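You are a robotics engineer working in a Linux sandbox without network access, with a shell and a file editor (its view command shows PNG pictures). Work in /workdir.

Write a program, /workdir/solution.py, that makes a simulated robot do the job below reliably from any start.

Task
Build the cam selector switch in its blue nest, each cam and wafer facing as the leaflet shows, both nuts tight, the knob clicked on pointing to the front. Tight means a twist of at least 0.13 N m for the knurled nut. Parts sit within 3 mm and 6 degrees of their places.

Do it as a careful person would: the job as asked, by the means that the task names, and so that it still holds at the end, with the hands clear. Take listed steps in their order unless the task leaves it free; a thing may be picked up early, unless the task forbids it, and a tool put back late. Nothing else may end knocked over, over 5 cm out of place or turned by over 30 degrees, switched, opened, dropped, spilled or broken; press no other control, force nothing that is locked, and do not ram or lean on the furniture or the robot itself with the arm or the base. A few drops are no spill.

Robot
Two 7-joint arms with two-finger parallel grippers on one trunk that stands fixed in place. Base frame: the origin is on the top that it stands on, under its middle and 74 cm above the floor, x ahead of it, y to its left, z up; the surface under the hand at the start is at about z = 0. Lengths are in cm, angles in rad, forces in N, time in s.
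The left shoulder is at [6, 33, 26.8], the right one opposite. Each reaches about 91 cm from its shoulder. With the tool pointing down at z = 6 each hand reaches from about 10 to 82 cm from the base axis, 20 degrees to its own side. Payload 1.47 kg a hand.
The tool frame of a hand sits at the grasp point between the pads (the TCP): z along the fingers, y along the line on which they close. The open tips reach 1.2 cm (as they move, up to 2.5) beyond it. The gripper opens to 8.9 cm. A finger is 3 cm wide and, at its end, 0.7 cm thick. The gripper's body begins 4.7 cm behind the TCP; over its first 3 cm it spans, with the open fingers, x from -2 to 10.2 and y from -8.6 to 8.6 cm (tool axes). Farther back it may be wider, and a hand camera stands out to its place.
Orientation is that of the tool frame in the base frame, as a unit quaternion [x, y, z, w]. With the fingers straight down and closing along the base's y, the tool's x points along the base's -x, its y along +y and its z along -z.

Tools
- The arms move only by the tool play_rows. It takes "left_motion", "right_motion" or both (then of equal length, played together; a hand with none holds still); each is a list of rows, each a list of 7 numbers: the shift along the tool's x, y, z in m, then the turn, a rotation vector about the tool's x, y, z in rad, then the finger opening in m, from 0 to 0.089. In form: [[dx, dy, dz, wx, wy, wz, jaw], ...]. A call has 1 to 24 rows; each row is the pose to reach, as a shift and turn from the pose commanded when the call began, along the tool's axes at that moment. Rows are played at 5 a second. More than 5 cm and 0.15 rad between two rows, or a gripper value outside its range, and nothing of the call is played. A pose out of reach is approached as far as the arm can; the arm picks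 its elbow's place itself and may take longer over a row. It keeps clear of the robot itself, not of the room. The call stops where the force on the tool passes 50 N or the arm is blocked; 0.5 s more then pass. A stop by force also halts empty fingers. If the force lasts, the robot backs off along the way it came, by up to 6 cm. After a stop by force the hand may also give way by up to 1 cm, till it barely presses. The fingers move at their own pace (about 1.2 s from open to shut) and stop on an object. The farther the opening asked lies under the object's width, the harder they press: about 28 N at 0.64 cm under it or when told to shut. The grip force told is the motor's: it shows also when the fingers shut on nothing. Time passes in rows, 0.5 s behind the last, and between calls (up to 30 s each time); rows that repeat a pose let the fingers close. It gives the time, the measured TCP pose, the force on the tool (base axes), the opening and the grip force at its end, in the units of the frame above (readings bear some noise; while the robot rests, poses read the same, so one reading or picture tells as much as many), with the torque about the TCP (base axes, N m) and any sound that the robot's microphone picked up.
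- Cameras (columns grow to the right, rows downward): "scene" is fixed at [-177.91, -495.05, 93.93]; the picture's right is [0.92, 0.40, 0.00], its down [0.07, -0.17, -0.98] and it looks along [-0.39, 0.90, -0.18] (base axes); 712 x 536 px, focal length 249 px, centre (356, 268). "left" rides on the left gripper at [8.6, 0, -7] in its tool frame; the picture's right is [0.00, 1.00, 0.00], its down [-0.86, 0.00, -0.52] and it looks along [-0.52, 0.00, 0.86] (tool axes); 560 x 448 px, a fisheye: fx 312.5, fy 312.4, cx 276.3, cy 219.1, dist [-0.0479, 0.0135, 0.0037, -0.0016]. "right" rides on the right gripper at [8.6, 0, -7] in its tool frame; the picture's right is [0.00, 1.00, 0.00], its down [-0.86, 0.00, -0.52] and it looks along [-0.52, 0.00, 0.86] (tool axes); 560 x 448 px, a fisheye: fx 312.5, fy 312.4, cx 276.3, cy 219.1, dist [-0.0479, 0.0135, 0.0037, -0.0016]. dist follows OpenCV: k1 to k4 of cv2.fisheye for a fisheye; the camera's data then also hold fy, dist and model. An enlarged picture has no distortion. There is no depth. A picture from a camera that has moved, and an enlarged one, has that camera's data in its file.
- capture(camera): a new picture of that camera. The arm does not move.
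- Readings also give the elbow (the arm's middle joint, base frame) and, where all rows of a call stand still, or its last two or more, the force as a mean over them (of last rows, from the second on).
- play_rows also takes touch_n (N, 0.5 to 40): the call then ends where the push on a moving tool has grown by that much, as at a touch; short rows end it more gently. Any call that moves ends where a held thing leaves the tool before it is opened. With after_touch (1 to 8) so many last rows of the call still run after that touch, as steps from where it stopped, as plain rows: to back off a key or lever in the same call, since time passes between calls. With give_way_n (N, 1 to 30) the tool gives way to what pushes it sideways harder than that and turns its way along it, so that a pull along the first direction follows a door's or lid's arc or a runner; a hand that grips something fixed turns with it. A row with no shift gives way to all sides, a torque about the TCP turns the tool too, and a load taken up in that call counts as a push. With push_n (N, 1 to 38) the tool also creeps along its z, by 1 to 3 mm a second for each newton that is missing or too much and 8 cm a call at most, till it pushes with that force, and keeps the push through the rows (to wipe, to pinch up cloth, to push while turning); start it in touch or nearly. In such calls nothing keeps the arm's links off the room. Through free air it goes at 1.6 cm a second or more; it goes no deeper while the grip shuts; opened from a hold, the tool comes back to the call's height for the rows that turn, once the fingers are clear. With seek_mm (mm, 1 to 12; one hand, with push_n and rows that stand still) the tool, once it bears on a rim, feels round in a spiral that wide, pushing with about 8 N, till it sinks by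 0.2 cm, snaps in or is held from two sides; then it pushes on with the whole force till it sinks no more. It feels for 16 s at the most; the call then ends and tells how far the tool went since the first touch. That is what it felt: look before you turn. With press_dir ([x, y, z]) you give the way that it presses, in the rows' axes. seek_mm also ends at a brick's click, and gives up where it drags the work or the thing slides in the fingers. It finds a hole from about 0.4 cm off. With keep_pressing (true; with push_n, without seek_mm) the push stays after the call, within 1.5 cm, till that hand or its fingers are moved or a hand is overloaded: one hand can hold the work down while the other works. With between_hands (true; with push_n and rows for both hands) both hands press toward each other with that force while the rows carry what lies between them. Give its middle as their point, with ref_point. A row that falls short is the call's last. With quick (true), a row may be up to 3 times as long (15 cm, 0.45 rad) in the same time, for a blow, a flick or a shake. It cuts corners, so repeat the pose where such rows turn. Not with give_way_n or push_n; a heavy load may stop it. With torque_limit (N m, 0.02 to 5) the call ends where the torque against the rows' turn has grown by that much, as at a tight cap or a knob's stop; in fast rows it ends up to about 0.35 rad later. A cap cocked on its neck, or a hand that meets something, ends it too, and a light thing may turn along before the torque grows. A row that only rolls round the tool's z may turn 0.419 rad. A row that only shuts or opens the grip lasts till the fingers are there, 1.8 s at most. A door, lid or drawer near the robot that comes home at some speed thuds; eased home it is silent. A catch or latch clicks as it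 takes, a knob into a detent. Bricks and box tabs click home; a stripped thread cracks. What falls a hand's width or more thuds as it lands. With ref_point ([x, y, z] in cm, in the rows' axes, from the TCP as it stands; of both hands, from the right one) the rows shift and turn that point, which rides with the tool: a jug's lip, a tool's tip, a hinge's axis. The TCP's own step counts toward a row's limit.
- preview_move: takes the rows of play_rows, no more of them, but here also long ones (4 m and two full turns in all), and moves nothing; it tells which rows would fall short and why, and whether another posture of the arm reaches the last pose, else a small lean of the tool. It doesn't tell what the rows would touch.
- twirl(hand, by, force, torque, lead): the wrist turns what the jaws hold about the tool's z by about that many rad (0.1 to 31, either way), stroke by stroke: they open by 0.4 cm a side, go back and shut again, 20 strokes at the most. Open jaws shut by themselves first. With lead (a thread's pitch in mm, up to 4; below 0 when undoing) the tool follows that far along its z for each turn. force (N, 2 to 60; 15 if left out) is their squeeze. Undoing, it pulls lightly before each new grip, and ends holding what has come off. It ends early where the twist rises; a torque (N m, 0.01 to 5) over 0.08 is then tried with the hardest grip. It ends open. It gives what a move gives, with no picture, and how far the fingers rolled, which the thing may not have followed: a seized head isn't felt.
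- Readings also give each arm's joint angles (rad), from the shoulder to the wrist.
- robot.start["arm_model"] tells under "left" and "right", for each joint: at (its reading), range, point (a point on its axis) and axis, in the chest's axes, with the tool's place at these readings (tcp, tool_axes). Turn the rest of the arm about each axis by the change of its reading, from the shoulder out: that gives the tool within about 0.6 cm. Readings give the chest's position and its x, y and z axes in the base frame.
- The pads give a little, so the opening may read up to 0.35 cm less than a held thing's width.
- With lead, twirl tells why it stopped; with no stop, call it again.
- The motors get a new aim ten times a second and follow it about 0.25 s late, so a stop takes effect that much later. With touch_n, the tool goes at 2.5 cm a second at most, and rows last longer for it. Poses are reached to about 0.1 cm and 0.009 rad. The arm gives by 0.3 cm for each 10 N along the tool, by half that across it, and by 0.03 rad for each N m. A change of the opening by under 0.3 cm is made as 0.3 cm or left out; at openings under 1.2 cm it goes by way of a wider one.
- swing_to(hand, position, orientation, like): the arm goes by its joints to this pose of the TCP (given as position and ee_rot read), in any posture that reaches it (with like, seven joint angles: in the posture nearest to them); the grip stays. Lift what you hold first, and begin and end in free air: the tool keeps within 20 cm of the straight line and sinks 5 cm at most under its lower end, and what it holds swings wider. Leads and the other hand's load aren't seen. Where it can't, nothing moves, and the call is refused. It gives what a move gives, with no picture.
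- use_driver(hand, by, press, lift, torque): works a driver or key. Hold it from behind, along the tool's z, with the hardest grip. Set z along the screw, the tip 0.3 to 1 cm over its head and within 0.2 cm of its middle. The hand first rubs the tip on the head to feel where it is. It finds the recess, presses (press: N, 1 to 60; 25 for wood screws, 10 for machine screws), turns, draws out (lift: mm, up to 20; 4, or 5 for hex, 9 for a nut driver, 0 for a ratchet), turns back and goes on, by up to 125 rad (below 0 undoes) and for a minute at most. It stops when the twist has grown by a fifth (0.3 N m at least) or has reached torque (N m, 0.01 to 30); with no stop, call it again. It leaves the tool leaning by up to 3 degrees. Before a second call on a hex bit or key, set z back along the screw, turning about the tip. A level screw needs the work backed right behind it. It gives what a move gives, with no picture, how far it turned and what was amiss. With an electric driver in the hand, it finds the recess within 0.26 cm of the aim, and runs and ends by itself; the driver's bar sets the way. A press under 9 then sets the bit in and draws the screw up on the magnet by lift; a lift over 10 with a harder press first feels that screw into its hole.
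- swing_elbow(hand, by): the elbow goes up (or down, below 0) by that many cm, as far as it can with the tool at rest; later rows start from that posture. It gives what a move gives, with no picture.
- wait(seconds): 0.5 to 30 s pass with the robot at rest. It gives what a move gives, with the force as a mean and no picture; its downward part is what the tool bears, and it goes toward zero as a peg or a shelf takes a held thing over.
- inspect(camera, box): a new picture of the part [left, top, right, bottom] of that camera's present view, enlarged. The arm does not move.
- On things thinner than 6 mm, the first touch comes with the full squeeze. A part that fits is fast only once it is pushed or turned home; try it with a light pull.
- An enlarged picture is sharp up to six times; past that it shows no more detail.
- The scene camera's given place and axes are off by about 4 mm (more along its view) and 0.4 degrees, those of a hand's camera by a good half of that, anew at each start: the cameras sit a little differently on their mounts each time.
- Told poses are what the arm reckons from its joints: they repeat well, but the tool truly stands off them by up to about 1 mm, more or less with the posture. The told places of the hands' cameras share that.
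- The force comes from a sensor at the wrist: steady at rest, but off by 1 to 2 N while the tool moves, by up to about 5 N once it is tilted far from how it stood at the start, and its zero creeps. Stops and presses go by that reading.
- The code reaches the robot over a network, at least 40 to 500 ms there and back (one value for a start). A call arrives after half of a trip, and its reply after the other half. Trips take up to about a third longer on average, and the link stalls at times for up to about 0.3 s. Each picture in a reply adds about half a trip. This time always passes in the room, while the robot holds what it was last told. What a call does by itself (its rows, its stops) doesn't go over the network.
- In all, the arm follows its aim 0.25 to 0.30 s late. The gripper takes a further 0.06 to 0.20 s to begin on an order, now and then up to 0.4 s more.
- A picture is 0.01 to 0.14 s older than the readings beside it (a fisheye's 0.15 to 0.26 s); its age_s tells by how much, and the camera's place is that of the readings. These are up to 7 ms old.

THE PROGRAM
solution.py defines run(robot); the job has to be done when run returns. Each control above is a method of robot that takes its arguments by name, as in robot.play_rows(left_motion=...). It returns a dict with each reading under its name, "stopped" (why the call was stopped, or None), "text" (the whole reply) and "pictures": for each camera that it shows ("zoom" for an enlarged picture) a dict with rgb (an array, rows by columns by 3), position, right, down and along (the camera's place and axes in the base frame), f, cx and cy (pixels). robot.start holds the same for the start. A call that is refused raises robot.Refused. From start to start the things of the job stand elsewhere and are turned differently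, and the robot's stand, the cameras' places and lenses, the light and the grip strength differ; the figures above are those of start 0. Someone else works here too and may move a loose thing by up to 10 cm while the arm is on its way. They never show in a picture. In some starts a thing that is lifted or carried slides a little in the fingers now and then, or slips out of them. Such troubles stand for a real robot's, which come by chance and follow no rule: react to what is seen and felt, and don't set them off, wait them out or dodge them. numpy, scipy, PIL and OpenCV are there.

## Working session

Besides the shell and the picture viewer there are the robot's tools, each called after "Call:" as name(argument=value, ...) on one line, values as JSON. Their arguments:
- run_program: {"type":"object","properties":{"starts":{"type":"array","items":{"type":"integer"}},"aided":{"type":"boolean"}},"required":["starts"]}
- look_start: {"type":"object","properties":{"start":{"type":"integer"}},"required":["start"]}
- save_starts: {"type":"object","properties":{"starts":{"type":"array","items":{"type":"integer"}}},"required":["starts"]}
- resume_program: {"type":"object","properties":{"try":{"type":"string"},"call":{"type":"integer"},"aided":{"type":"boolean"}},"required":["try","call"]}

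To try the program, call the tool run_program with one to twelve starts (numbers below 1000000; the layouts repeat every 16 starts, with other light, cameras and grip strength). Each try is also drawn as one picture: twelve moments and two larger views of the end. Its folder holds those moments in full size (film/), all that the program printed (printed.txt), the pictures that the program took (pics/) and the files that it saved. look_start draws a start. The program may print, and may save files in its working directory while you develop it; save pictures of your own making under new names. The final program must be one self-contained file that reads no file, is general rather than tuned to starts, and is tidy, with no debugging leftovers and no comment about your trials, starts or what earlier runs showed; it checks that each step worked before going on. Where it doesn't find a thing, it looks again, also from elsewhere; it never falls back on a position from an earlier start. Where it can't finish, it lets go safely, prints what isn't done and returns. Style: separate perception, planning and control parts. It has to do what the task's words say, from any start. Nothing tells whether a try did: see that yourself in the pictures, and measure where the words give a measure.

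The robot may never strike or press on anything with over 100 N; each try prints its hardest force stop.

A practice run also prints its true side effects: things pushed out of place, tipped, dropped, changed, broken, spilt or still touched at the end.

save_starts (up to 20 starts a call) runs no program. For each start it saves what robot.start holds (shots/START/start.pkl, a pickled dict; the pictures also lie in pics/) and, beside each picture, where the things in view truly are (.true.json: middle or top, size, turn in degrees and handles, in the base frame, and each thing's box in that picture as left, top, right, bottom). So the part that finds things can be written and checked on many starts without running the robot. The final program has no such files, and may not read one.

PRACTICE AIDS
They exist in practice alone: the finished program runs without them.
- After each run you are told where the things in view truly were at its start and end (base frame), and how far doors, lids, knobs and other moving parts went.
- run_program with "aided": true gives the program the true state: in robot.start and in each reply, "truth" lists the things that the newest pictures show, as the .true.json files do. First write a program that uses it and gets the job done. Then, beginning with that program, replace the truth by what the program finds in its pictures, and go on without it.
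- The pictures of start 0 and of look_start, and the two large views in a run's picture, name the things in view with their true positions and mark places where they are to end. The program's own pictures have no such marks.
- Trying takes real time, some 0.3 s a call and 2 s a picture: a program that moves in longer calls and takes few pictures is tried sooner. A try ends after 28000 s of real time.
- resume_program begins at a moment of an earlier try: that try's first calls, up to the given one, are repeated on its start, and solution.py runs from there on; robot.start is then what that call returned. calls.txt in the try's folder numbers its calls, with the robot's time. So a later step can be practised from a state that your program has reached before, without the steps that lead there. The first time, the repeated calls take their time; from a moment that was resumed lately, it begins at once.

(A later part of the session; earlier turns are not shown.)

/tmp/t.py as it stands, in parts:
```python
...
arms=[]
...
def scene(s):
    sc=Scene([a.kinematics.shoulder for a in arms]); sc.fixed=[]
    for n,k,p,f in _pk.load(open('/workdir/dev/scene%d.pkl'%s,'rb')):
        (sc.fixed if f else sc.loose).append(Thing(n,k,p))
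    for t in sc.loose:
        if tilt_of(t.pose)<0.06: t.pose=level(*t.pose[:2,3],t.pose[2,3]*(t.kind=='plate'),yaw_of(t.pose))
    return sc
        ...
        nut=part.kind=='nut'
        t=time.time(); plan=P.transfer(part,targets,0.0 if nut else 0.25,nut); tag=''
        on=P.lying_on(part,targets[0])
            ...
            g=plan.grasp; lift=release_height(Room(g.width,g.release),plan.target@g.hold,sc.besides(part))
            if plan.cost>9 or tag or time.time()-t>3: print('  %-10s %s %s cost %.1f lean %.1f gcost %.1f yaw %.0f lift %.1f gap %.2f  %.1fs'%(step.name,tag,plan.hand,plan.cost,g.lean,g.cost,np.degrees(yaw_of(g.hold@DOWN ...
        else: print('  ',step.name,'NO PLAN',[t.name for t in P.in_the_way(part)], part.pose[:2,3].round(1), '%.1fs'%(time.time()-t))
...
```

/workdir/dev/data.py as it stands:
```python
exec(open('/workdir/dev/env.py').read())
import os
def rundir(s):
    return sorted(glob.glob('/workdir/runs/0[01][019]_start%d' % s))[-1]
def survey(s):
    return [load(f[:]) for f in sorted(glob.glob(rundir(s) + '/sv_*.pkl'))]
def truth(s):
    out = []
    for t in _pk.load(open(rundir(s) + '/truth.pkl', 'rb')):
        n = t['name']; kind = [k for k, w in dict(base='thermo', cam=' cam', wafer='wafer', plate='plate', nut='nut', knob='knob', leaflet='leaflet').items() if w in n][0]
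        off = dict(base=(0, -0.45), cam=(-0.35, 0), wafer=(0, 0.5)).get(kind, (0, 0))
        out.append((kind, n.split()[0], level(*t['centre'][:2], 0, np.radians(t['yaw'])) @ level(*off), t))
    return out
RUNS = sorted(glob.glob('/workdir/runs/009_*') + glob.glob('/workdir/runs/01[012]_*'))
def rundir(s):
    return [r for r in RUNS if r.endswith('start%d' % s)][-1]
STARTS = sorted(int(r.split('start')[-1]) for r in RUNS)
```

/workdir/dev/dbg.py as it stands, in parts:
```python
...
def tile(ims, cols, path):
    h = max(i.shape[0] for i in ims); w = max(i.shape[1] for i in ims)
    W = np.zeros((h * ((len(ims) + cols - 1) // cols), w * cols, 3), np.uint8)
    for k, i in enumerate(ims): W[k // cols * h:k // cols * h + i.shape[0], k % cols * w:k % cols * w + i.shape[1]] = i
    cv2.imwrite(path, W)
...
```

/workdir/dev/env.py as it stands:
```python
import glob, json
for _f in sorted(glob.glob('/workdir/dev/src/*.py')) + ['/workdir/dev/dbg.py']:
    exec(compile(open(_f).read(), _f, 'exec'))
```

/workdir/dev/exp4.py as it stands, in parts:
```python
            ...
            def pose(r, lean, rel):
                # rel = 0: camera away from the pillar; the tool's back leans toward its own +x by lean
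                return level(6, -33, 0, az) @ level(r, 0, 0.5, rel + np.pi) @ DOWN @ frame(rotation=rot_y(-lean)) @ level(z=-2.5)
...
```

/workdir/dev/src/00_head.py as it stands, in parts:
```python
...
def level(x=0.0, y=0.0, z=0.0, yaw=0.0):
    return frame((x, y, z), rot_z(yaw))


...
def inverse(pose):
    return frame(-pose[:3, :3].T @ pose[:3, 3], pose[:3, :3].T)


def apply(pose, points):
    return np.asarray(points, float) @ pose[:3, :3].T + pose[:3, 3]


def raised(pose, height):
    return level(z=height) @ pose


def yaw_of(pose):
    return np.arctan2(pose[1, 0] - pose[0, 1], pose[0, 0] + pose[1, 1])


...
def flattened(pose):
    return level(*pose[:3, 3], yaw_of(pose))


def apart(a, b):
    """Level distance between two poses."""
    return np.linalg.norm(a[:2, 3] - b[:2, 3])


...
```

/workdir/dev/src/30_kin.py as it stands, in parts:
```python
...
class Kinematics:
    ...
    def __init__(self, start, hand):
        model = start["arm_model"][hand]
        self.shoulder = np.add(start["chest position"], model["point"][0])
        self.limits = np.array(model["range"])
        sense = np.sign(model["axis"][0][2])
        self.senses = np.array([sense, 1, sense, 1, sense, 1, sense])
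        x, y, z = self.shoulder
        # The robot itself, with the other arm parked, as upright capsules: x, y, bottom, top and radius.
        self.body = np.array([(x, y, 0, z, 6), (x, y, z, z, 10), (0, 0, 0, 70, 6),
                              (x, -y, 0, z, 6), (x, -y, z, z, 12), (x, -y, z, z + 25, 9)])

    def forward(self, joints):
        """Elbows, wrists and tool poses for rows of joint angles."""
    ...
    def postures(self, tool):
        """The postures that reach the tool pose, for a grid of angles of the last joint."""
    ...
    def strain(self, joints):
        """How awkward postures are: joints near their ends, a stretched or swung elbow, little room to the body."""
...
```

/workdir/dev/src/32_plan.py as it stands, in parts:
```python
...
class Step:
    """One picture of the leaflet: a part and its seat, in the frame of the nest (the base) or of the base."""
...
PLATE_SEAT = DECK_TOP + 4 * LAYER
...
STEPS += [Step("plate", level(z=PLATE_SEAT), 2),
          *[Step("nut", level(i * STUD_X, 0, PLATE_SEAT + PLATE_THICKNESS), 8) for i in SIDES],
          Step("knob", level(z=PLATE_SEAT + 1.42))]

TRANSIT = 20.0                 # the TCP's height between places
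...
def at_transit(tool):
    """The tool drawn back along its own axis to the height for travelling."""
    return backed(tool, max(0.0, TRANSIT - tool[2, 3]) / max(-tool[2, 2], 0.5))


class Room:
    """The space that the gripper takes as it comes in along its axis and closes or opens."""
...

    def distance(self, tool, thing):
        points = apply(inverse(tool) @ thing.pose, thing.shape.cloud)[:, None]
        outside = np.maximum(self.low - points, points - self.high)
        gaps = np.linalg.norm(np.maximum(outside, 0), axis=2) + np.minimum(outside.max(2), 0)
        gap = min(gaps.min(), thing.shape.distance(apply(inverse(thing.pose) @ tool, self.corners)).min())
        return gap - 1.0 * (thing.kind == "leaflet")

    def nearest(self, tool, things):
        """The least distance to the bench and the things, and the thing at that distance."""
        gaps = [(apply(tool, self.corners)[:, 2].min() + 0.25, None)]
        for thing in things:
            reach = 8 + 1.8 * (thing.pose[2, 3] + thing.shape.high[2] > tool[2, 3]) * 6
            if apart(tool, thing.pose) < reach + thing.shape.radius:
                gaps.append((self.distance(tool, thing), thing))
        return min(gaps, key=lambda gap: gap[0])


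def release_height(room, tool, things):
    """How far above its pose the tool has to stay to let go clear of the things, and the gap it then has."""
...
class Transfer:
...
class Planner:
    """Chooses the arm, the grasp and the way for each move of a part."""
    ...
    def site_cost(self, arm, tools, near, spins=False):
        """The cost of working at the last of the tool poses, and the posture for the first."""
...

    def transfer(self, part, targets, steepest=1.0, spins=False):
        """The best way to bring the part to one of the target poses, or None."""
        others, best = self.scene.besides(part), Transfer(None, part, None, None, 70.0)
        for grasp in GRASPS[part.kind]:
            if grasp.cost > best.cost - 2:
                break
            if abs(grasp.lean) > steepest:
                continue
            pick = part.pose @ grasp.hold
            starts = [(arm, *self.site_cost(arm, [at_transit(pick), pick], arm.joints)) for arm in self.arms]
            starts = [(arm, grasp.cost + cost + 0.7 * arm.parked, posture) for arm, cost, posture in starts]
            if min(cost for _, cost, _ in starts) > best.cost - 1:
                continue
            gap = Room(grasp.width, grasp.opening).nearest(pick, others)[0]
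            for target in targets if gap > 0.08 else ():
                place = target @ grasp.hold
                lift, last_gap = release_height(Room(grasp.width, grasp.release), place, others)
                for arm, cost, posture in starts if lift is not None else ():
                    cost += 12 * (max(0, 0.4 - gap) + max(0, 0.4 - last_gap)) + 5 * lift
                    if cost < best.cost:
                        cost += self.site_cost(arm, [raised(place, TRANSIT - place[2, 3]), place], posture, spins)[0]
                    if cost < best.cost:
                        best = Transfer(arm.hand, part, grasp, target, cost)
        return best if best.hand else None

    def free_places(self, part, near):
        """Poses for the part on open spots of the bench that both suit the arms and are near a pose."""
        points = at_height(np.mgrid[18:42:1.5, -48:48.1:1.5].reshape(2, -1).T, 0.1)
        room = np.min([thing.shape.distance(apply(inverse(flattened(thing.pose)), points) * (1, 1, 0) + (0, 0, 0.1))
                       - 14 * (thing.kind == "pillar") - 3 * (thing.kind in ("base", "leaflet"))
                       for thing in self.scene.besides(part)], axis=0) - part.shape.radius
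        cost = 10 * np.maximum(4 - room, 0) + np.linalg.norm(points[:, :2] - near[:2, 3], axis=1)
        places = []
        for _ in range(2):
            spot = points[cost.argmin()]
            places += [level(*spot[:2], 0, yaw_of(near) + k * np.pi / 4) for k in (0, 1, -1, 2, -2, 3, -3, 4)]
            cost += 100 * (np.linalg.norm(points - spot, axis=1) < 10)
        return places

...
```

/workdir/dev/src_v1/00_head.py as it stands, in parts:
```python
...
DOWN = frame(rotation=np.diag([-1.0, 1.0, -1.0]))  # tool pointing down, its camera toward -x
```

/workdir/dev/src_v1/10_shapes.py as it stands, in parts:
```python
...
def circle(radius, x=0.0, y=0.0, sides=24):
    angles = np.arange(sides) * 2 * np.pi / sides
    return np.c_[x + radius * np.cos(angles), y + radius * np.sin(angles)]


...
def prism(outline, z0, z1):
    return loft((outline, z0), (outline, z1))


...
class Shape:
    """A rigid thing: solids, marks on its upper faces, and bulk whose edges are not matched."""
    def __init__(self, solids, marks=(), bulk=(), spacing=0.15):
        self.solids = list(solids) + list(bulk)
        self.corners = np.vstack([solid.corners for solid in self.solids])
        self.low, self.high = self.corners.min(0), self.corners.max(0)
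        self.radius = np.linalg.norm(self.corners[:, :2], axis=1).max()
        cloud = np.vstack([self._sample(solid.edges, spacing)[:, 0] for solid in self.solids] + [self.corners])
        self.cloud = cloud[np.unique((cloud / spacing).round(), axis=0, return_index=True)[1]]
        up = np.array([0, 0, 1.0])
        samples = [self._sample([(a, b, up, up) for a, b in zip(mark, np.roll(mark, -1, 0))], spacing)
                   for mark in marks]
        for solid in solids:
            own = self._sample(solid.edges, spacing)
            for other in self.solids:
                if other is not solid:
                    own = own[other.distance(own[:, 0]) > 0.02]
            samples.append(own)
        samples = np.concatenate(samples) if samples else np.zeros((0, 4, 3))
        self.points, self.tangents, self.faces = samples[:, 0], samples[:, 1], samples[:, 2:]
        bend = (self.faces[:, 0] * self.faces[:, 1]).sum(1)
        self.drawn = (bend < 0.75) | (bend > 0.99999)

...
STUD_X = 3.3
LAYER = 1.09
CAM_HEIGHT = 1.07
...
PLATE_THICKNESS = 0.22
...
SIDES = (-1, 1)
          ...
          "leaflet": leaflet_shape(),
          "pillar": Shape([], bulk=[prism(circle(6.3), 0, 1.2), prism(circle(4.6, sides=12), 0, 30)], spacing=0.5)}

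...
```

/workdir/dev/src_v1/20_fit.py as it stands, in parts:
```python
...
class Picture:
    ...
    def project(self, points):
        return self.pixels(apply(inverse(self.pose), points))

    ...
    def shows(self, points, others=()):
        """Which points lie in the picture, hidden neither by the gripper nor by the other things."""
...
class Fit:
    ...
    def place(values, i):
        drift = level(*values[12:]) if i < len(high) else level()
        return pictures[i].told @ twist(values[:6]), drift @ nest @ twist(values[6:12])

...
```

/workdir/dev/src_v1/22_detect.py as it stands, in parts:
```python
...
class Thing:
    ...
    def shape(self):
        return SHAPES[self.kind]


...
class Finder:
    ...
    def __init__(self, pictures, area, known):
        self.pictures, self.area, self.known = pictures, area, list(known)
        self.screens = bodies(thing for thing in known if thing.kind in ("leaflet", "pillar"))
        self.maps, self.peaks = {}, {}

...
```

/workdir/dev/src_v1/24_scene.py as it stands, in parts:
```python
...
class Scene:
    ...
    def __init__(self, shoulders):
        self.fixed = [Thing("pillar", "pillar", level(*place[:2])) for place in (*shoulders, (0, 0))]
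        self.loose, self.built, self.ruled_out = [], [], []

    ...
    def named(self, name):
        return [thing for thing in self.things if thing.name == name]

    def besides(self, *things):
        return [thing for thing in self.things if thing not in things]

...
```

```bash
cd /workdir; grep -A16 "PICK red cam left \[8.6" runs/015_start6/log.txt | cut -c1-200; cat > /tmp/u2.py <<'EOF'
exec(open('/workdir/dev/data.py').read())
pics=survey(6)
# find pictures that show the pole
best=sorted(pics,key=lambda p:-p.shows(np.array([(0,0,z) for z in range(0,40,2)],float)).mean())[:2]
ims=[]
for p in best:
    im=cv2.resize(p.data['rgb'][:,:,::-1].copy(),None,fx=1.3,fy=1.3)
    for z in range(0,50,5):
        for x,c in ((0,(0,0,255)),(-5,(0,255,255)),(-10,(255,0,255))):
            u=p.project(np.array([[x,0,z]],float))[0]*1.3; cv2.circle(im,tuple(u.astype(int)),2,c,-1)
    ims.append(im)
tile(ims,2,'/tmp/a.png')
EOF
python3 /tmp/u2.py
```

```text
PICK red cam left [8.610 -24.822 0.010 | yaw -54.15 tilt 0.00 0.00] hold [-0.694 0.400 3.108 | yaw -30.00 tilt -23.79 13.73] cost 17.3
     l t 149.1 [25.510 -8.020 20.030 | yaw -90.32 tilt 0.16 -0.32] miss [ 0.052 -0.007 -0.03 ] F [-0.1  0.1 -0.4] gap 8.87  
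     swing [ 2.283 -0.254 -0.771  2.514 -0.553  0.353 -2.65 ] off 0.01
     l t 156.0 [7.590 -14.870 20.010 | yaw -84.14 tilt -2.66 27.38] miss [-0.022 -0.     0.001] F [-0.1  0.1 -0.1] gap 8.87  
     l t 158.6 [8.340 -22.330 6.150 | yaw -84.48 tilt -2.74 27.38] miss [ 0.043 -0.015  0.022] F [-0.3  0.2 -0.2] gap 3.33  
  lying [8.672 -24.978 -0.023 | yaw -55.39 tilt 0.00 0.00] share 1.00
     snap s004_pick
     l t 159.8 [8.490 -22.970 5.290 | yaw -85.48 tilt -2.26 27.50] miss [ 0.01  -0.02  -0.018] F [-0.4  0.1 -0.3] gap 3.33  
     l t 162.3 [8.640 -24.220 3.070 | yaw -85.48 tilt -2.26 27.50] miss [-0.03   0.029  0.033] F [-0.2  0.2  0. ] gap 3.33  
     l t 164.2 [8.640 -24.210 3.080 | yaw -85.48 tilt -2.26 27.50] miss [-0.026  0.03   0.02 ] F [-0.2  0.2  0.1] gap 2.28  
     l t 165.6 [8.600 -24.130 3.850 | yaw -85.48 tilt -2.26 27.50] miss [ 0.397 -0.003  0.621] F [-0.3  0.1 -0.2] gap 2.28  
     l t 167.8 [7.910 -15.330 19.990 | yaw -85.48 tilt -2.26 27.50] miss [-0.035  0.035  0.031] F [-0.3  0.  -0.2] gap 2.28  
     swing refused [27.959 -23.002 20.000 | yaw -84.23 tilt -2.86 27.44] [1.074 0.199 0.11  2.069 0.299 0.407 2.6  ]
     swing refused [27.959 -23.002 30.000 | yaw -84.23 tilt -2.86 27.44] [ 1.493  0.09  -0.343  1.913  0.284  0.68   2.65 ]
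     swing refused [27.959 -23.002 20.000 | yaw -84.23 tilt -2.86 27.44] [ 1.862  0.266 -0.714  2.038  0.666  0.492  2.35 ]
     swing refused [27.959 -23.002 30.000 | yaw -84.23 tilt -2.86 27.44] [ 1.493  0.09  -0.343  1.913  0.284  0.68   2.65 ]
     swing refused [27.959 -23.002 20.000 | yaw -84.23 tilt -2.86 27.44] [-0.977 -0.399  2.072  2.01   0.912  0.602  2.2  ]
```

View /tmp/a.png

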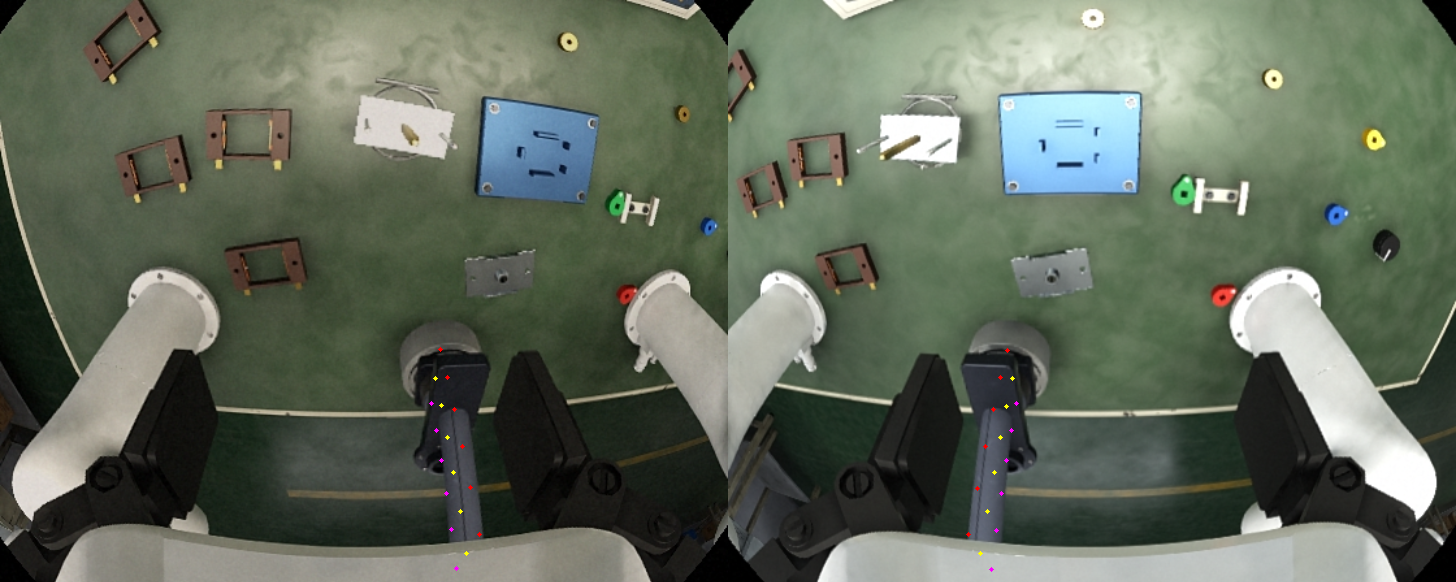

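```bash
cd /workdir; python3 - <<'EOF'
def edit(name, *pairs):
    p='/workdir/dev/src/'+name; s=open(p).read()
    for a,b in pairs:
        assert s.count(a)==1,(name,a,s.count(a)); s=s.replace(a,b)
    open(p,'w').write(s)
edit('30_kin.py', ("(x, y, z, z, 10), (0, 0, 0, 70, 6),\n", "(x, y, z, z, 10), (0, 0, 0, 6, 5.5), (-3, 0, 0, 70, 3.5),\n"))
edit('10_shapes.py', ("LAYER = 1.09","LAYER = 1.1"),
 ("""        self.radius = np.linalg.norm(self.corners[:, :2], axis=1).max()
""","""        self.radius = np.linalg.norm(self.corners[:, :2], axis=1).max()
        self.middle = (self.low + self.high) / 2
        self.extent = np.linalg.norm(self.corners - self.middle, axis=1).max()
"""),
 ("""          "pillar": Shape([], bulk=[prism(circle(6.3), 0, 1.2), prism(circle(4.6, sides=12), 0, 30)], spacing=0.5)}""",
  """          "pillar": Shape([], bulk=[prism(circle(6.3), 0, 1.2), prism(circle(4.6, sides=12), 0, 30)], spacing=0.5),
          "pole": Shape([], bulk=[prism(circle(4.8), 0, 8), prism(circle(2.5, -2, sides=8), 8, 30)], spacing=0.5)}"""))
edit('24_scene.py', ("""        self.fixed = [Thing("pillar", "pillar", level(*place[:2])) for place in (*shoulders, (0, 0))]
""","""        self.fixed = [Thing("pillar", "pillar", level(*place[:2])) for place in shoulders]
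        self.fixed.append(Thing("pole", "pole", level()))
"""))
edit('22_detect.py', ("""if thing.kind in ("leaflet", "pillar"))""","""if thing.kind in ("leaflet", "pillar", "pole"))"""))
edit('32_plan.py',
 ("""    def distance(self, tool, thing):
        points = apply(inverse(tool) @ thing.pose, thing.shape.cloud)[:, None]
        outside = np.maximum(self.low - points, points - self.high)
        gaps = np.linalg.norm(np.maximum(outside, 0), axis=2) + np.minimum(outside.max(2), 0)
        gap = min(gaps.min(), thing.shape.distance(apply(inverse(thing.pose) @ tool, self.corners)).min())
        return gap - 1.0 * (thing.kind == "leaflet")
""","""    def _gaps(self, points):
        outside = np.maximum(self.low - points[:, None], points[:, None] - self.high)
        return (np.linalg.norm(np.maximum(outside, 0), axis=2) + np.minimum(outside.max(2), 0)).min(1)

    def _distance(self, tool, thing):
        gap = min(self._gaps(apply(inverse(tool) @ thing.pose, thing.shape.cloud)).min(),
                  thing.shape.distance(apply(inverse(thing.pose) @ tool, self.corners)).min())
        return gap - 1.0 * (thing.kind == "leaflet")
"""),
 ("""        gaps = [(apply(tool, self.corners)[:, 2].min() + 0.25, None)]
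        for thing in things:
            reach = 8 + 1.8 * (thing.pose[2, 3] + thing.shape.high[2] > tool[2, 3]) * 6
            if apart(tool, thing.pose) < reach + thing.shape.radius:
                gaps.append((self.distance(tool, thing), thing))
        return min(gaps, key=lambda gap: gap[0])
""","""        rough = self._gaps(apply(inverse(tool), [apply(thing.pose, thing.shape.middle) for thing in things]))
        gaps = [(self._distance(tool, thing), thing) for thing, gap in zip(things, rough) if gap < thing.shape.extent + 1.5]
        return min(gaps + [(apply(tool, self.corners)[:, 2].min() + 0.25, None)], key=lambda gap: gap[0])
"""),
 ("""          *[Step("nut", level(i * STUD_X, 0, PLATE_SEAT + PLATE_THICKNESS), 8) for i in SIDES],
          Step("knob", level(z=PLATE_SEAT + 1.42))]
""","""          *[Step("nut", level(i * STUD_X, 0, PLATE_SEAT + PLATE_THICKNESS), 4) for i in SIDES],
          Step("knob", level(z=PLATE_SEAT + 1.56))]
"""),
 ("""    def transfer(self, part, targets, steepest=1.0, spins=False):
        \"\"\"The best way to bring the part to one of the target poses, or None.\"\"\"
        others, best = self.scene.besides(part), Transfer(None, part, None, None, 70.0)
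""","""    def transfer(self, part, targets, dearest=70.0, steepest=1.0, spins=False):
        \"\"\"The best way to bring the part to one of the target poses, or None; spins asks for room to roll there.\"\"\"
        others, best = self.scene.besides(part), Transfer(None, part, None, None, dearest)
"""),
 ("""        room = np.min([thing.shape.distance(apply(inverse(flattened(thing.pose)), points) * (1, 1, 0) + (0, 0, 0.1))
                       - 14 * (thing.kind == "pillar") - 3 * (thing.kind in ("base", "leaflet"))
                       for thing in self.scene.besides(part)], axis=0) - part.shape.radius
""","""        berths = {"pillar": 15.5 - part.shape.radius, "pole": 4, "leaflet": 3, "base": 3}
        room = np.min([thing.shape.distance(apply(inverse(flattened(thing.pose)), points) * (1, 1, 0) + (0, 0, 0.1))
                       - berths.get(thing.kind, 0) for thing in self.scene.besides(part)], axis=0) - part.shape.radius
"""))
EOF
sed -i 's/plan=P.transfer(part,targets,0.0 if nut else 0.25,nut)/plan=P.transfer(part,targets,14,0.0 if nut else 0.25,nut)/' /tmp/t.py
python3 - <<'EOF'
s=open('/tmp/t.py').read()
s=s.replace("        (sc.fixed if f else sc.loose).append(Thing(n,k,p))\n","        if k=='pillar' and abs(p[1,3])<1: n=k='pole'\n        if k=='plate' and p[2,3]<0: p=level(*p[:2,3],0,yaw_of(p))\n        (sc.fixed if f else sc.loose).append(Thing(n,k,p))\n")
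s=s.replace("if plan.cost>9 or tag or time.time()-t>3","if plan.cost>11 or tag or time.time()-t>6")
open('/tmp/t.py','w').write(s)
EOF
python3 /tmp/t.py 0 1 2 3 4 5 6 7 > /tmp/o1.txt 2>&1 & python3 /tmp/t.py 8 9 10 11 12 13 14 15 > /tmp/o2.txt 2>&1; wait; cat /tmp/o1.txt /tmp/o2.txt
```

```text
start 0
  blue cam    left cost 13.3 lean 0.2 gcost 10.4 yaw -90 lift 0.0 gap 0.40  1.3s [ 19.  -31.5]
start 1
  red cam     left cost 11.8 lean 0.0 gcost 1.6 yaw -150 lift 0.0 gap 0.23  5.2s [ 20.9 -24.1]
  blue cam   RELOCATE right cost 13.1 lean 0.5 gcost 11.9 yaw -173 lift 0.0 gap 0.45  2.4s [ 13.7 -45. ]
  nut        RELOCATE left cost 7.0 lean -0.2 gcost 5.6 yaw 60 lift 0.0 gap 0.60  1.5s [ 26.9 -34.9]
start 2
  red cam    RELOCATE left cost 21.4 lean 0.5 gcost 15.9 yaw -90 lift 0.0 gap 0.45  3.6s [ 14.8 -32. ]
  blue cam   RELOCATE right cost 15.1 lean 0.6 gcost 13.7 yaw -173 lift 0.0 gap 0.45  3.2s [ 16.6 -38.2]
  green cam  RELOCATE right cost 11.7 lean -0.4 gcost 9.8 yaw 22 lift 0.0 gap 0.45  2.8s [ 19.7 -43.7]
start 3
  red cam    RELOCATE left cost 16.7 lean 0.4 gcost 9.8 yaw -150 lift 0.0 gap 0.45  3.9s [ 14.2 -27.9]
  blue cam   RELOCATE right cost 25.1 lean 0.6 gcost 17.7 yaw 90 lift 0.0 gap 0.45  3.3s [ 14.9 -35.9]
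  wafer       right cost 12.7 lean 0.1 gcost 8.8 yaw 90 lift 0.0 gap 0.40  0.5s [13.3 18.6]
  green cam  RELOCATE right cost 11.3 lean 0.4 gcost 9.8 yaw 22 lift 0.0 gap 0.45  2.9s [ 22.4 -39.3]
  nut        RELOCATE left cost 4.5 lean 0.1 gcost 3.2 yaw 180 lift 0.0 gap 0.60  0.7s [ 21.7 -24.2]
start 4
  red cam    RELOCATE left cost 19.0 lean 0.4 gcost 13.8 yaw 90 lift 0.0 gap 0.45  3.3s [ 15.2 -34.6]
  blue cam    right cost 11.4 lean -0.2 gcost 5.6 yaw 150 lift 0.0 gap 0.20  5.5s [ 20.5 -49. ]
  green cam  RELOCATE left cost 10.3 lean 0.2 gcost 8.8 yaw 90 lift 0.0 gap 0.45  3.3s [ 20.  -32.5]
  plate      RELOCATE right cost 13.6 lean 0.4 gcost 12.0 yaw 75 lift 0.0 gap 0.72  12.4s [ 27.4 -26.1]
start 5
  red cam    RELOCATE left cost 15.0 lean 0.3 gcost 11.1 yaw -90 lift 0.0 gap 0.45  3.5s [ 15.7 -30.1]
  blue cam   RELOCATE left cost 9.8 lean 0.3 gcost 7.1 yaw -7 lift 0.0 gap 0.45  2.9s [ 11.9 -24. ]
  wafer      RELOCATE left cost 11.1 lean 0.3 gcost 7.0 yaw 0 lift 0.0 gap 0.45  0.9s [26.5 37.2]
start 6
   red cam NO PLAN [] [  8.5 -25.2] 4.0s
  blue cam   RELOCATE right cost 14.0 lean 0.5 gcost 11.9 yaw -158 lift 0.0 gap 0.45  3.4s [ 19.5 -38. ]
  green cam  RELOCATE left cost 10.9 lean -0.1 gcost 9.6 yaw 90 lift 0.0 gap 0.45  11.2s [ 20.5 -19.3]
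  knob       RELOCATE right cost 7.2 lean 0.4 gcost 6.4 yaw -90 lift 0.0 gap 0.85  2.0s [ 16.3 -47.7]
start 7
  red cam    RELOCATE right cost 12.6 lean -0.4 gcost 9.8 yaw 22 lift 0.0 gap 0.45  2.8s [ 18.8 -43.1]
start 8
  base        left cost 11.6 lean 0.2 gcost 7.8 yaw -90 lift 0.0 gap 7.47  0.6s [ 10. -18.]
  red cam    RELOCATE right cost 14.5 lean 0.6 gcost 13.7 yaw -158 lift 0.0 gap 0.45  3.5s [ 16.6 -38.7]
  blue cam    right cost 10.3 lean 0.2 gcost 5.6 yaw -150 lift 0.0 gap 0.20  6.8s [ 22.3 -49.5]
  nut         right cost 9.7 lean 0.0 gcost 0.8 yaw -60 lift 0.0 gap 0.35  13.4s [ 33.3 -35.8]
start 9
  red cam     left cost 12.7 lean 0.2 gcost 10.4 yaw -90 lift 0.0 gap 0.40  3.0s [ 12.8 -19.5]
  wafer      RELOCATE right cost 9.1 lean -0.3 gcost 7.0 yaw 0 lift 0.0 gap 0.45  1.1s [18.9 23.5]
  wafer      RELOCATE right cost 12.6 lean -0.5 gcost 11.7 yaw 0 lift 0.0 gap 0.45  0.8s [22.  39.3]
start 10
  wafer      RELOCATE left cost 15.2 lean 0.5 gcost 11.7 yaw 0 lift 0.0 gap 0.45  0.8s [21.4 38.5]
start 11
  red cam    RELOCATE left cost 15.2 lean 0.5 gcost 11.9 yaw -30 lift 0.0 gap 0.45  3.0s [ 19.6 -35.1]
start 12
  blue cam   RELOCATE right cost 15.5 lean 0.6 gcost 13.7 yaw -158 lift 0.0 gap 0.45  3.2s [ 18.2 -38.4]
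  wafer      RELOCATE left cost 11.1 lean 0.3 gcost 7.0 yaw 180 lift 0.0 gap 0.45  0.7s [22.1 40.5]
start 13
  red cam    RELOCATE left cost 8.3 lean 0.3 gcost 7.1 yaw -150 lift 0.0 gap 0.45  3.2s [ 18.4 -27.7]
  blue cam   RELOCATE right cost 21.3 lean 0.6 gcost 17.7 yaw -90 lift 0.0 gap 0.45  3.3s [ 16.2 -35.8]
  wafer       left cost 13.1 lean 0.2 gcost 6.2 yaw 180 lift 0.0 gap 0.40  0.4s [23.9 42.1]
start 14
  red cam    RELOCATE left cost 11.8 lean 0.3 gcost 7.1 yaw -150 lift 0.0 gap 0.45  3.3s [ 15.9 -29.7]
  blue cam   RELOCATE right cost 14.0 lean -0.5 gcost 11.9 yaw 30 lift 0.0 gap 0.45  2.8s [ 18.4 -41.3]
  green cam   left cost 11.8 lean 0.2 gcost 6.4 yaw 150 lift 0.0 gap 0.40  1.2s [ 20.2 -36.2]
  wafer      RELOCATE right cost 13.3 lean -0.5 gcost 11.7 yaw 0 lift 0.0 gap 0.45  0.9s [23.  36.2]
start 15
  red cam    RELOCATE left cost 3.6 lean 0.1 gcost 2.4 yaw 150 lift 0.0 gap 0.45  10.7s [ 16.8 -18.5]
  wafer       right cost 12.5 lean 0.2 gcost 11.2 yaw -90 lift 0.0 gap 0.40  0.5s [20.2 26.8]
```

```bash
cd /workdir; cat > /tmp/u.py <<'EOF'
__name__='x'; exec(open('/tmp/t.py').read())
def detail(k,q):
    elbows, wrists, tools = k.forward(q)
    hand = np.einsum("nij,kj->nki", tools[:, :3, :3], k.BALLS[:, :3]) + tools[:, None, :3, 3]
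    balls = np.concatenate([hand, np.stack([wrists, (2 * wrists + elbows) / 3], 1)], 1)[:, :, None]
    across = np.linalg.norm(balls[..., :2] - k.body[:, :2], axis=-1)
    beyond = balls[..., 2] - np.clip(balls[..., 2], k.body[:, 2], k.body[:, 3])
    d=(np.hypot(across, beyond) - k.body[:, 4] - np.r_[k.BALLS[:, 3], 5.5, 5.5][:, None])[0]
    return [(tuple(int(v) for v in np.unravel_index(i,d.shape)),round(float(d.flat[i]),1)) for i in np.argsort(d.ravel())[:3]]
sc=scene(6); P=Planner(sc,arms); part=sc.named('red cam')[0]; others=sc.besides(part); k=arms[0].kinematics
rows=[]
for g in GRASPS['cam']:
    pick=part.pose@g.hold; q=k.postures(pick)
    if not len(q): continue
    st=k.strain(q); i=st.argmin()
    rows.append((st[i],g.lean,round(np.degrees(yaw_of(g.hold@DOWN))),round(g.cost,1),round(Room(g.width,g.opening).nearest(pick,others)[0],2),q[i].round(2),detail(k,q[i]),P.site_cost(arms[0],[at_transit(pick),pick],arms[0].joints)[0]))
for r in sorted(rows,key=lambda r:r[0])[:8]: print(r)
# start 15
sc=scene(15); P=Planner(sc,arms); b=sc.named('base')[0]; sc.loose.remove(b); b.pose=sc.named('nest')[0].pose@STEPS[0].seat; sc.built.append(b)
part=sc.named('red cam')[0]; T=b.pose@STEPS[1].seat
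for g in GRASPS['cam'][:60:4]:
    pick=part.pose@g.hold; place=T@g.hold
    print(g.lean,round(np.degrees(yaw_of(g.hold@DOWN))),round(g.cost,1),'%.1f'%P.site_cost(arms[0],[at_transit(pick),pick],arms[0].joints)[0],release_height(Room(g.width,g.release),place,sc.besides(part)),'%.1f'%P.site_cost(arms[0],[raised(place,13),place],arms[0].joints)[0])
EOF
python3 /tmp/u.py
```

```text
(np.float64(159.4662733500924), np.float64(0.4), -30, np.float64(9.8), np.float64(-0.0), array([ 1.32,  0.52,  0.15,  2.14, -0.55,  0.11, -2.65]), [((0, 4), -0.5), ((2, 4), 0.1), ((4, 5), 0.2)], inf)
(np.float64(159.69278003121462), np.float64(0.4), -22, np.float64(9.8), np.float64(-0.08), array([ 1.34,  0.52,  0.13,  2.11, -0.73,  0.15, -2.35]), [((0, 4), -0.5), ((2, 4), -0.4), ((4, 5), 0.0)], inf)
(np.float64(159.90743058525456), np.float64(0.5), -90, np.float64(15.9), np.float64(-0.09), array([1.28, 0.57, 0.15, 1.94, 0.78, 0.54, 1.35]), [((0, 4), -0.5), ((1, 4), -0.1), ((4, 5), 1.4)], inf)
(np.float64(160.71323022599572), np.float64(0.5), -22, np.float64(13.5), np.float64(0.13), array([ 1.25,  0.53,  0.18,  2.08, -1.29,  0.11, -1.85]), [((0, 4), -0.6), ((2, 4), 0.1), ((4, 5), 1.3)], inf)
(np.float64(160.79751594747268), np.float64(0.6), -90, np.float64(17.7), np.float64(-0.14), array([1.31, 0.58, 0.08, 1.94, 1.  , 0.6 , 1.15]), [((0, 4), -0.7), ((1, 4), 0.3), ((4, 5), 2.9)], inf)
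(np.float64(160.7979290135524), np.float64(0.6), -90, np.float64(19.3), np.float64(0.03), array([1.33, 0.57, 0.07, 1.94, 1.  , 0.61, 1.15]), [((0, 4), -0.7), ((1, 4), 0.3), ((4, 5), 2.8)], inf)
(np.float64(161.15644303103906), np.float64(0.5), -7, np.float64(11.9), np.float64(-0.11), array([ 1.44,  0.51,  0.06,  2.08, -1.21,  0.23, -1.6 ]), [((2, 4), -0.7), ((0, 4), -0.4), ((4, 5), 1.2)], inf)
(np.float64(162.55232131981037), np.float64(0.4), -30, np.float64(10.1), np.float64(-0.14), array([ 1.32,  0.53,  0.16,  2.12, -0.55,  0.11, -2.65]), [((0, 4), -0.9), ((2, 4), -0.3), ((4, 5), -0.1)], inf)
0.0 -30 0.4 inf (np.float64(0.1), np.float64(0.13408545619741918)) 0.5
0.0 -7 0.4 inf (None, 0.0) 0.6
0.0 23 0.4 inf (None, 0.0) 0.6
0.0 -30 1.6 inf (np.float64(0.0), np.float64(0.23408545619741972)) 0.5
0.0 -7 1.6 inf (None, 0.0) 0.6
0.0 23 1.6 inf (None, 0.0) 0.6
0.0 -30 1.8 inf (None, 0.0) 0.5
0.0 -23 1.8 inf (None, 0.0) 0.5
0.0 -7 1.8 inf (None, 0.0) 0.6
0.0 7 1.8 inf (None, 0.0) 0.6
0.0 23 1.8 inf (None, 0.0) 0.6
0.0 30 1.8 inf (None, 0.0) 0.6
-0.1 -30 2.4 inf (None, 0.0) 0.5
-0.1 -22 2.4 inf (None, 0.0) 0.5
-0.1 -8 2.4 inf (None, 0.0) 0.5
```

```bash
cd /workdir; ls; ls dev dev/src; wc -l dev/src/*; cat dev/build.sh; cat dev/dbg.py
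```

```text
__pycache__
dev
pics
runs
shots
solution.py
start0
dev:
build.sh
data.py
dbg.py
dims.py
dims_parts.py
env.py
exp1.py
exp2.py
exp3.py
exp4.py
kin0.py
lib0.py
mont.py
rect.py
scene0.pkl
scene1.pkl
scene10.pkl
scene11.pkl
scene12.pkl
scene13.pkl
scene14.pkl
scene15.pkl
scene2.pkl
scene3.pkl
scene4.pkl
scene5.pkl
scene6.pkl
scene7.pkl
scene8.pkl
scene9.pkl
sn.py
src
src_v1
test_detect.py
test_fit.py

dev/src:
00_head.py
10_shapes.py
20_fit.py
22_detect.py
24_scene.py
30_kin.py
32_plan.py
40_arm.py
50_job.py
   89 dev/src/00_head.py
  223 dev/src/10_shapes.py
  192 dev/src/20_fit.py
  210 dev/src/22_detect.py
   81 dev/src/24_scene.py
  167 dev/src/30_kin.py
  201 dev/src/32_plan.py
  148 dev/src/40_arm.py
  334 dev/src/50_job.py
 1645 total
#!/bin/bash
# usage: build.sh [extra dev files] | build.sh final
cd /workdir
if [ "$1" = final ]; then cat dev/src/*.py | grep -v DBG > solution.py
else cat dev/src/*.py dev/dbg.py "$@" > solution.py; fi
python3 -m py_compile solution.py && wc -l solution.py
import pickle as _pk
np.set_printoptions(precision=3, suppress=True, linewidth=160)
def keep(pic, name, **extra):
    _pk.dump(dict(data=pic.data, tool=pic.tool, opening=pic.opening, correction=inverse(pic.told) @ pic.pose, **extra), open(name + '.pkl', 'wb'))
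def load(name):
    d = _pk.load(open(name, 'rb')); p = Picture(d['data'], d['tool'], d['opening'], d['correction']); p.extra = d; return p
def overlay(pic, items, others=(), scale=1):
    im = cv2.resize(pic.data['rgb'][:, :, ::-1].copy(), None, fx=scale, fy=scale, interpolation=cv2.INTER_CUBIC)
    for k, (shape, pose) in enumerate(items):
        pts, px, n = edge_samples(pic, shape, pose, others)
        for u in px:
            cv2.circle(im, tuple(((u + 0.5) * scale * 16 - 8).round().astype(int)), 14, [(255, 0, 255), (0, 255, 255), (255, 255, 0)][k % 3], -1, cv2.LINE_AA, 4)
    return im
def tile(ims, cols, path):
    h = max(i.shape[0] for i in ims); w = max(i.shape[1] for i in ims)
    W = np.zeros((h * ((len(ims) + cols - 1) // cols), w * cols, 3), np.uint8)
    for k, i in enumerate(ims): W[k // cols * h:k // cols * h + i.shape[0], k % cols * w:k % cols * w + i.shape[1]] = i
    cv2.imwrite(path, W)
def show(pose):
    if pose[2, 2] < -0.3: pose = pose @ DOWN
    return '[%.3f %.3f %.3f | yaw %.2f tilt %.2f %.2f]' % (*pose[:3, 3], np.degrees(yaw_of(pose)), np.degrees(pose[0, 2]), np.degrees(pose[1, 2]))
import os as _os
_LOG = open('log.txt', 'w') if not _os.path.exists('/workdir/dev/env.py') or _os.getcwd() != '/workdir' else None
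def log(*a):
    if _LOG: print(*a, file=_LOG, flush=True)
_SNAPS = [0]
def snap(name, pic, items, others=()):
    _SNAPS[0] += 1; name = 's%03d_%s' % (_SNAPS[0], name); log('     snap', name)
    oth = [o for o in others if not any(o[1] is i[1] for i in items)]
    im = cv2.resize(pic.data['rgb'][:, :, ::-1].copy(), None, fx=1, fy=1)
    for k, (shape, pose) in enumerate(items):
        pts, px, n = edge_samples(pic, shape, pose, [o for o in others if o[1] is not pose])
        for u in px: cv2.circle(im, tuple((u * 16).round().astype(int)), 14, [(255, 0, 255), (0, 255, 255), (255, 255, 0)][k % 3], -1, cv2.LINE_AA, 4)
    cv2.imwrite(name + '.jpg', im, [cv2.IMWRITE_JPEG_QUALITY, 92])
    nm = {id(v): k for k, v in SHAPES.items()}
    keep(pic, name, items=[(nm[id(s)], p) for s, p in items], others=[(nm[id(s)], p) for s, p in others])
```

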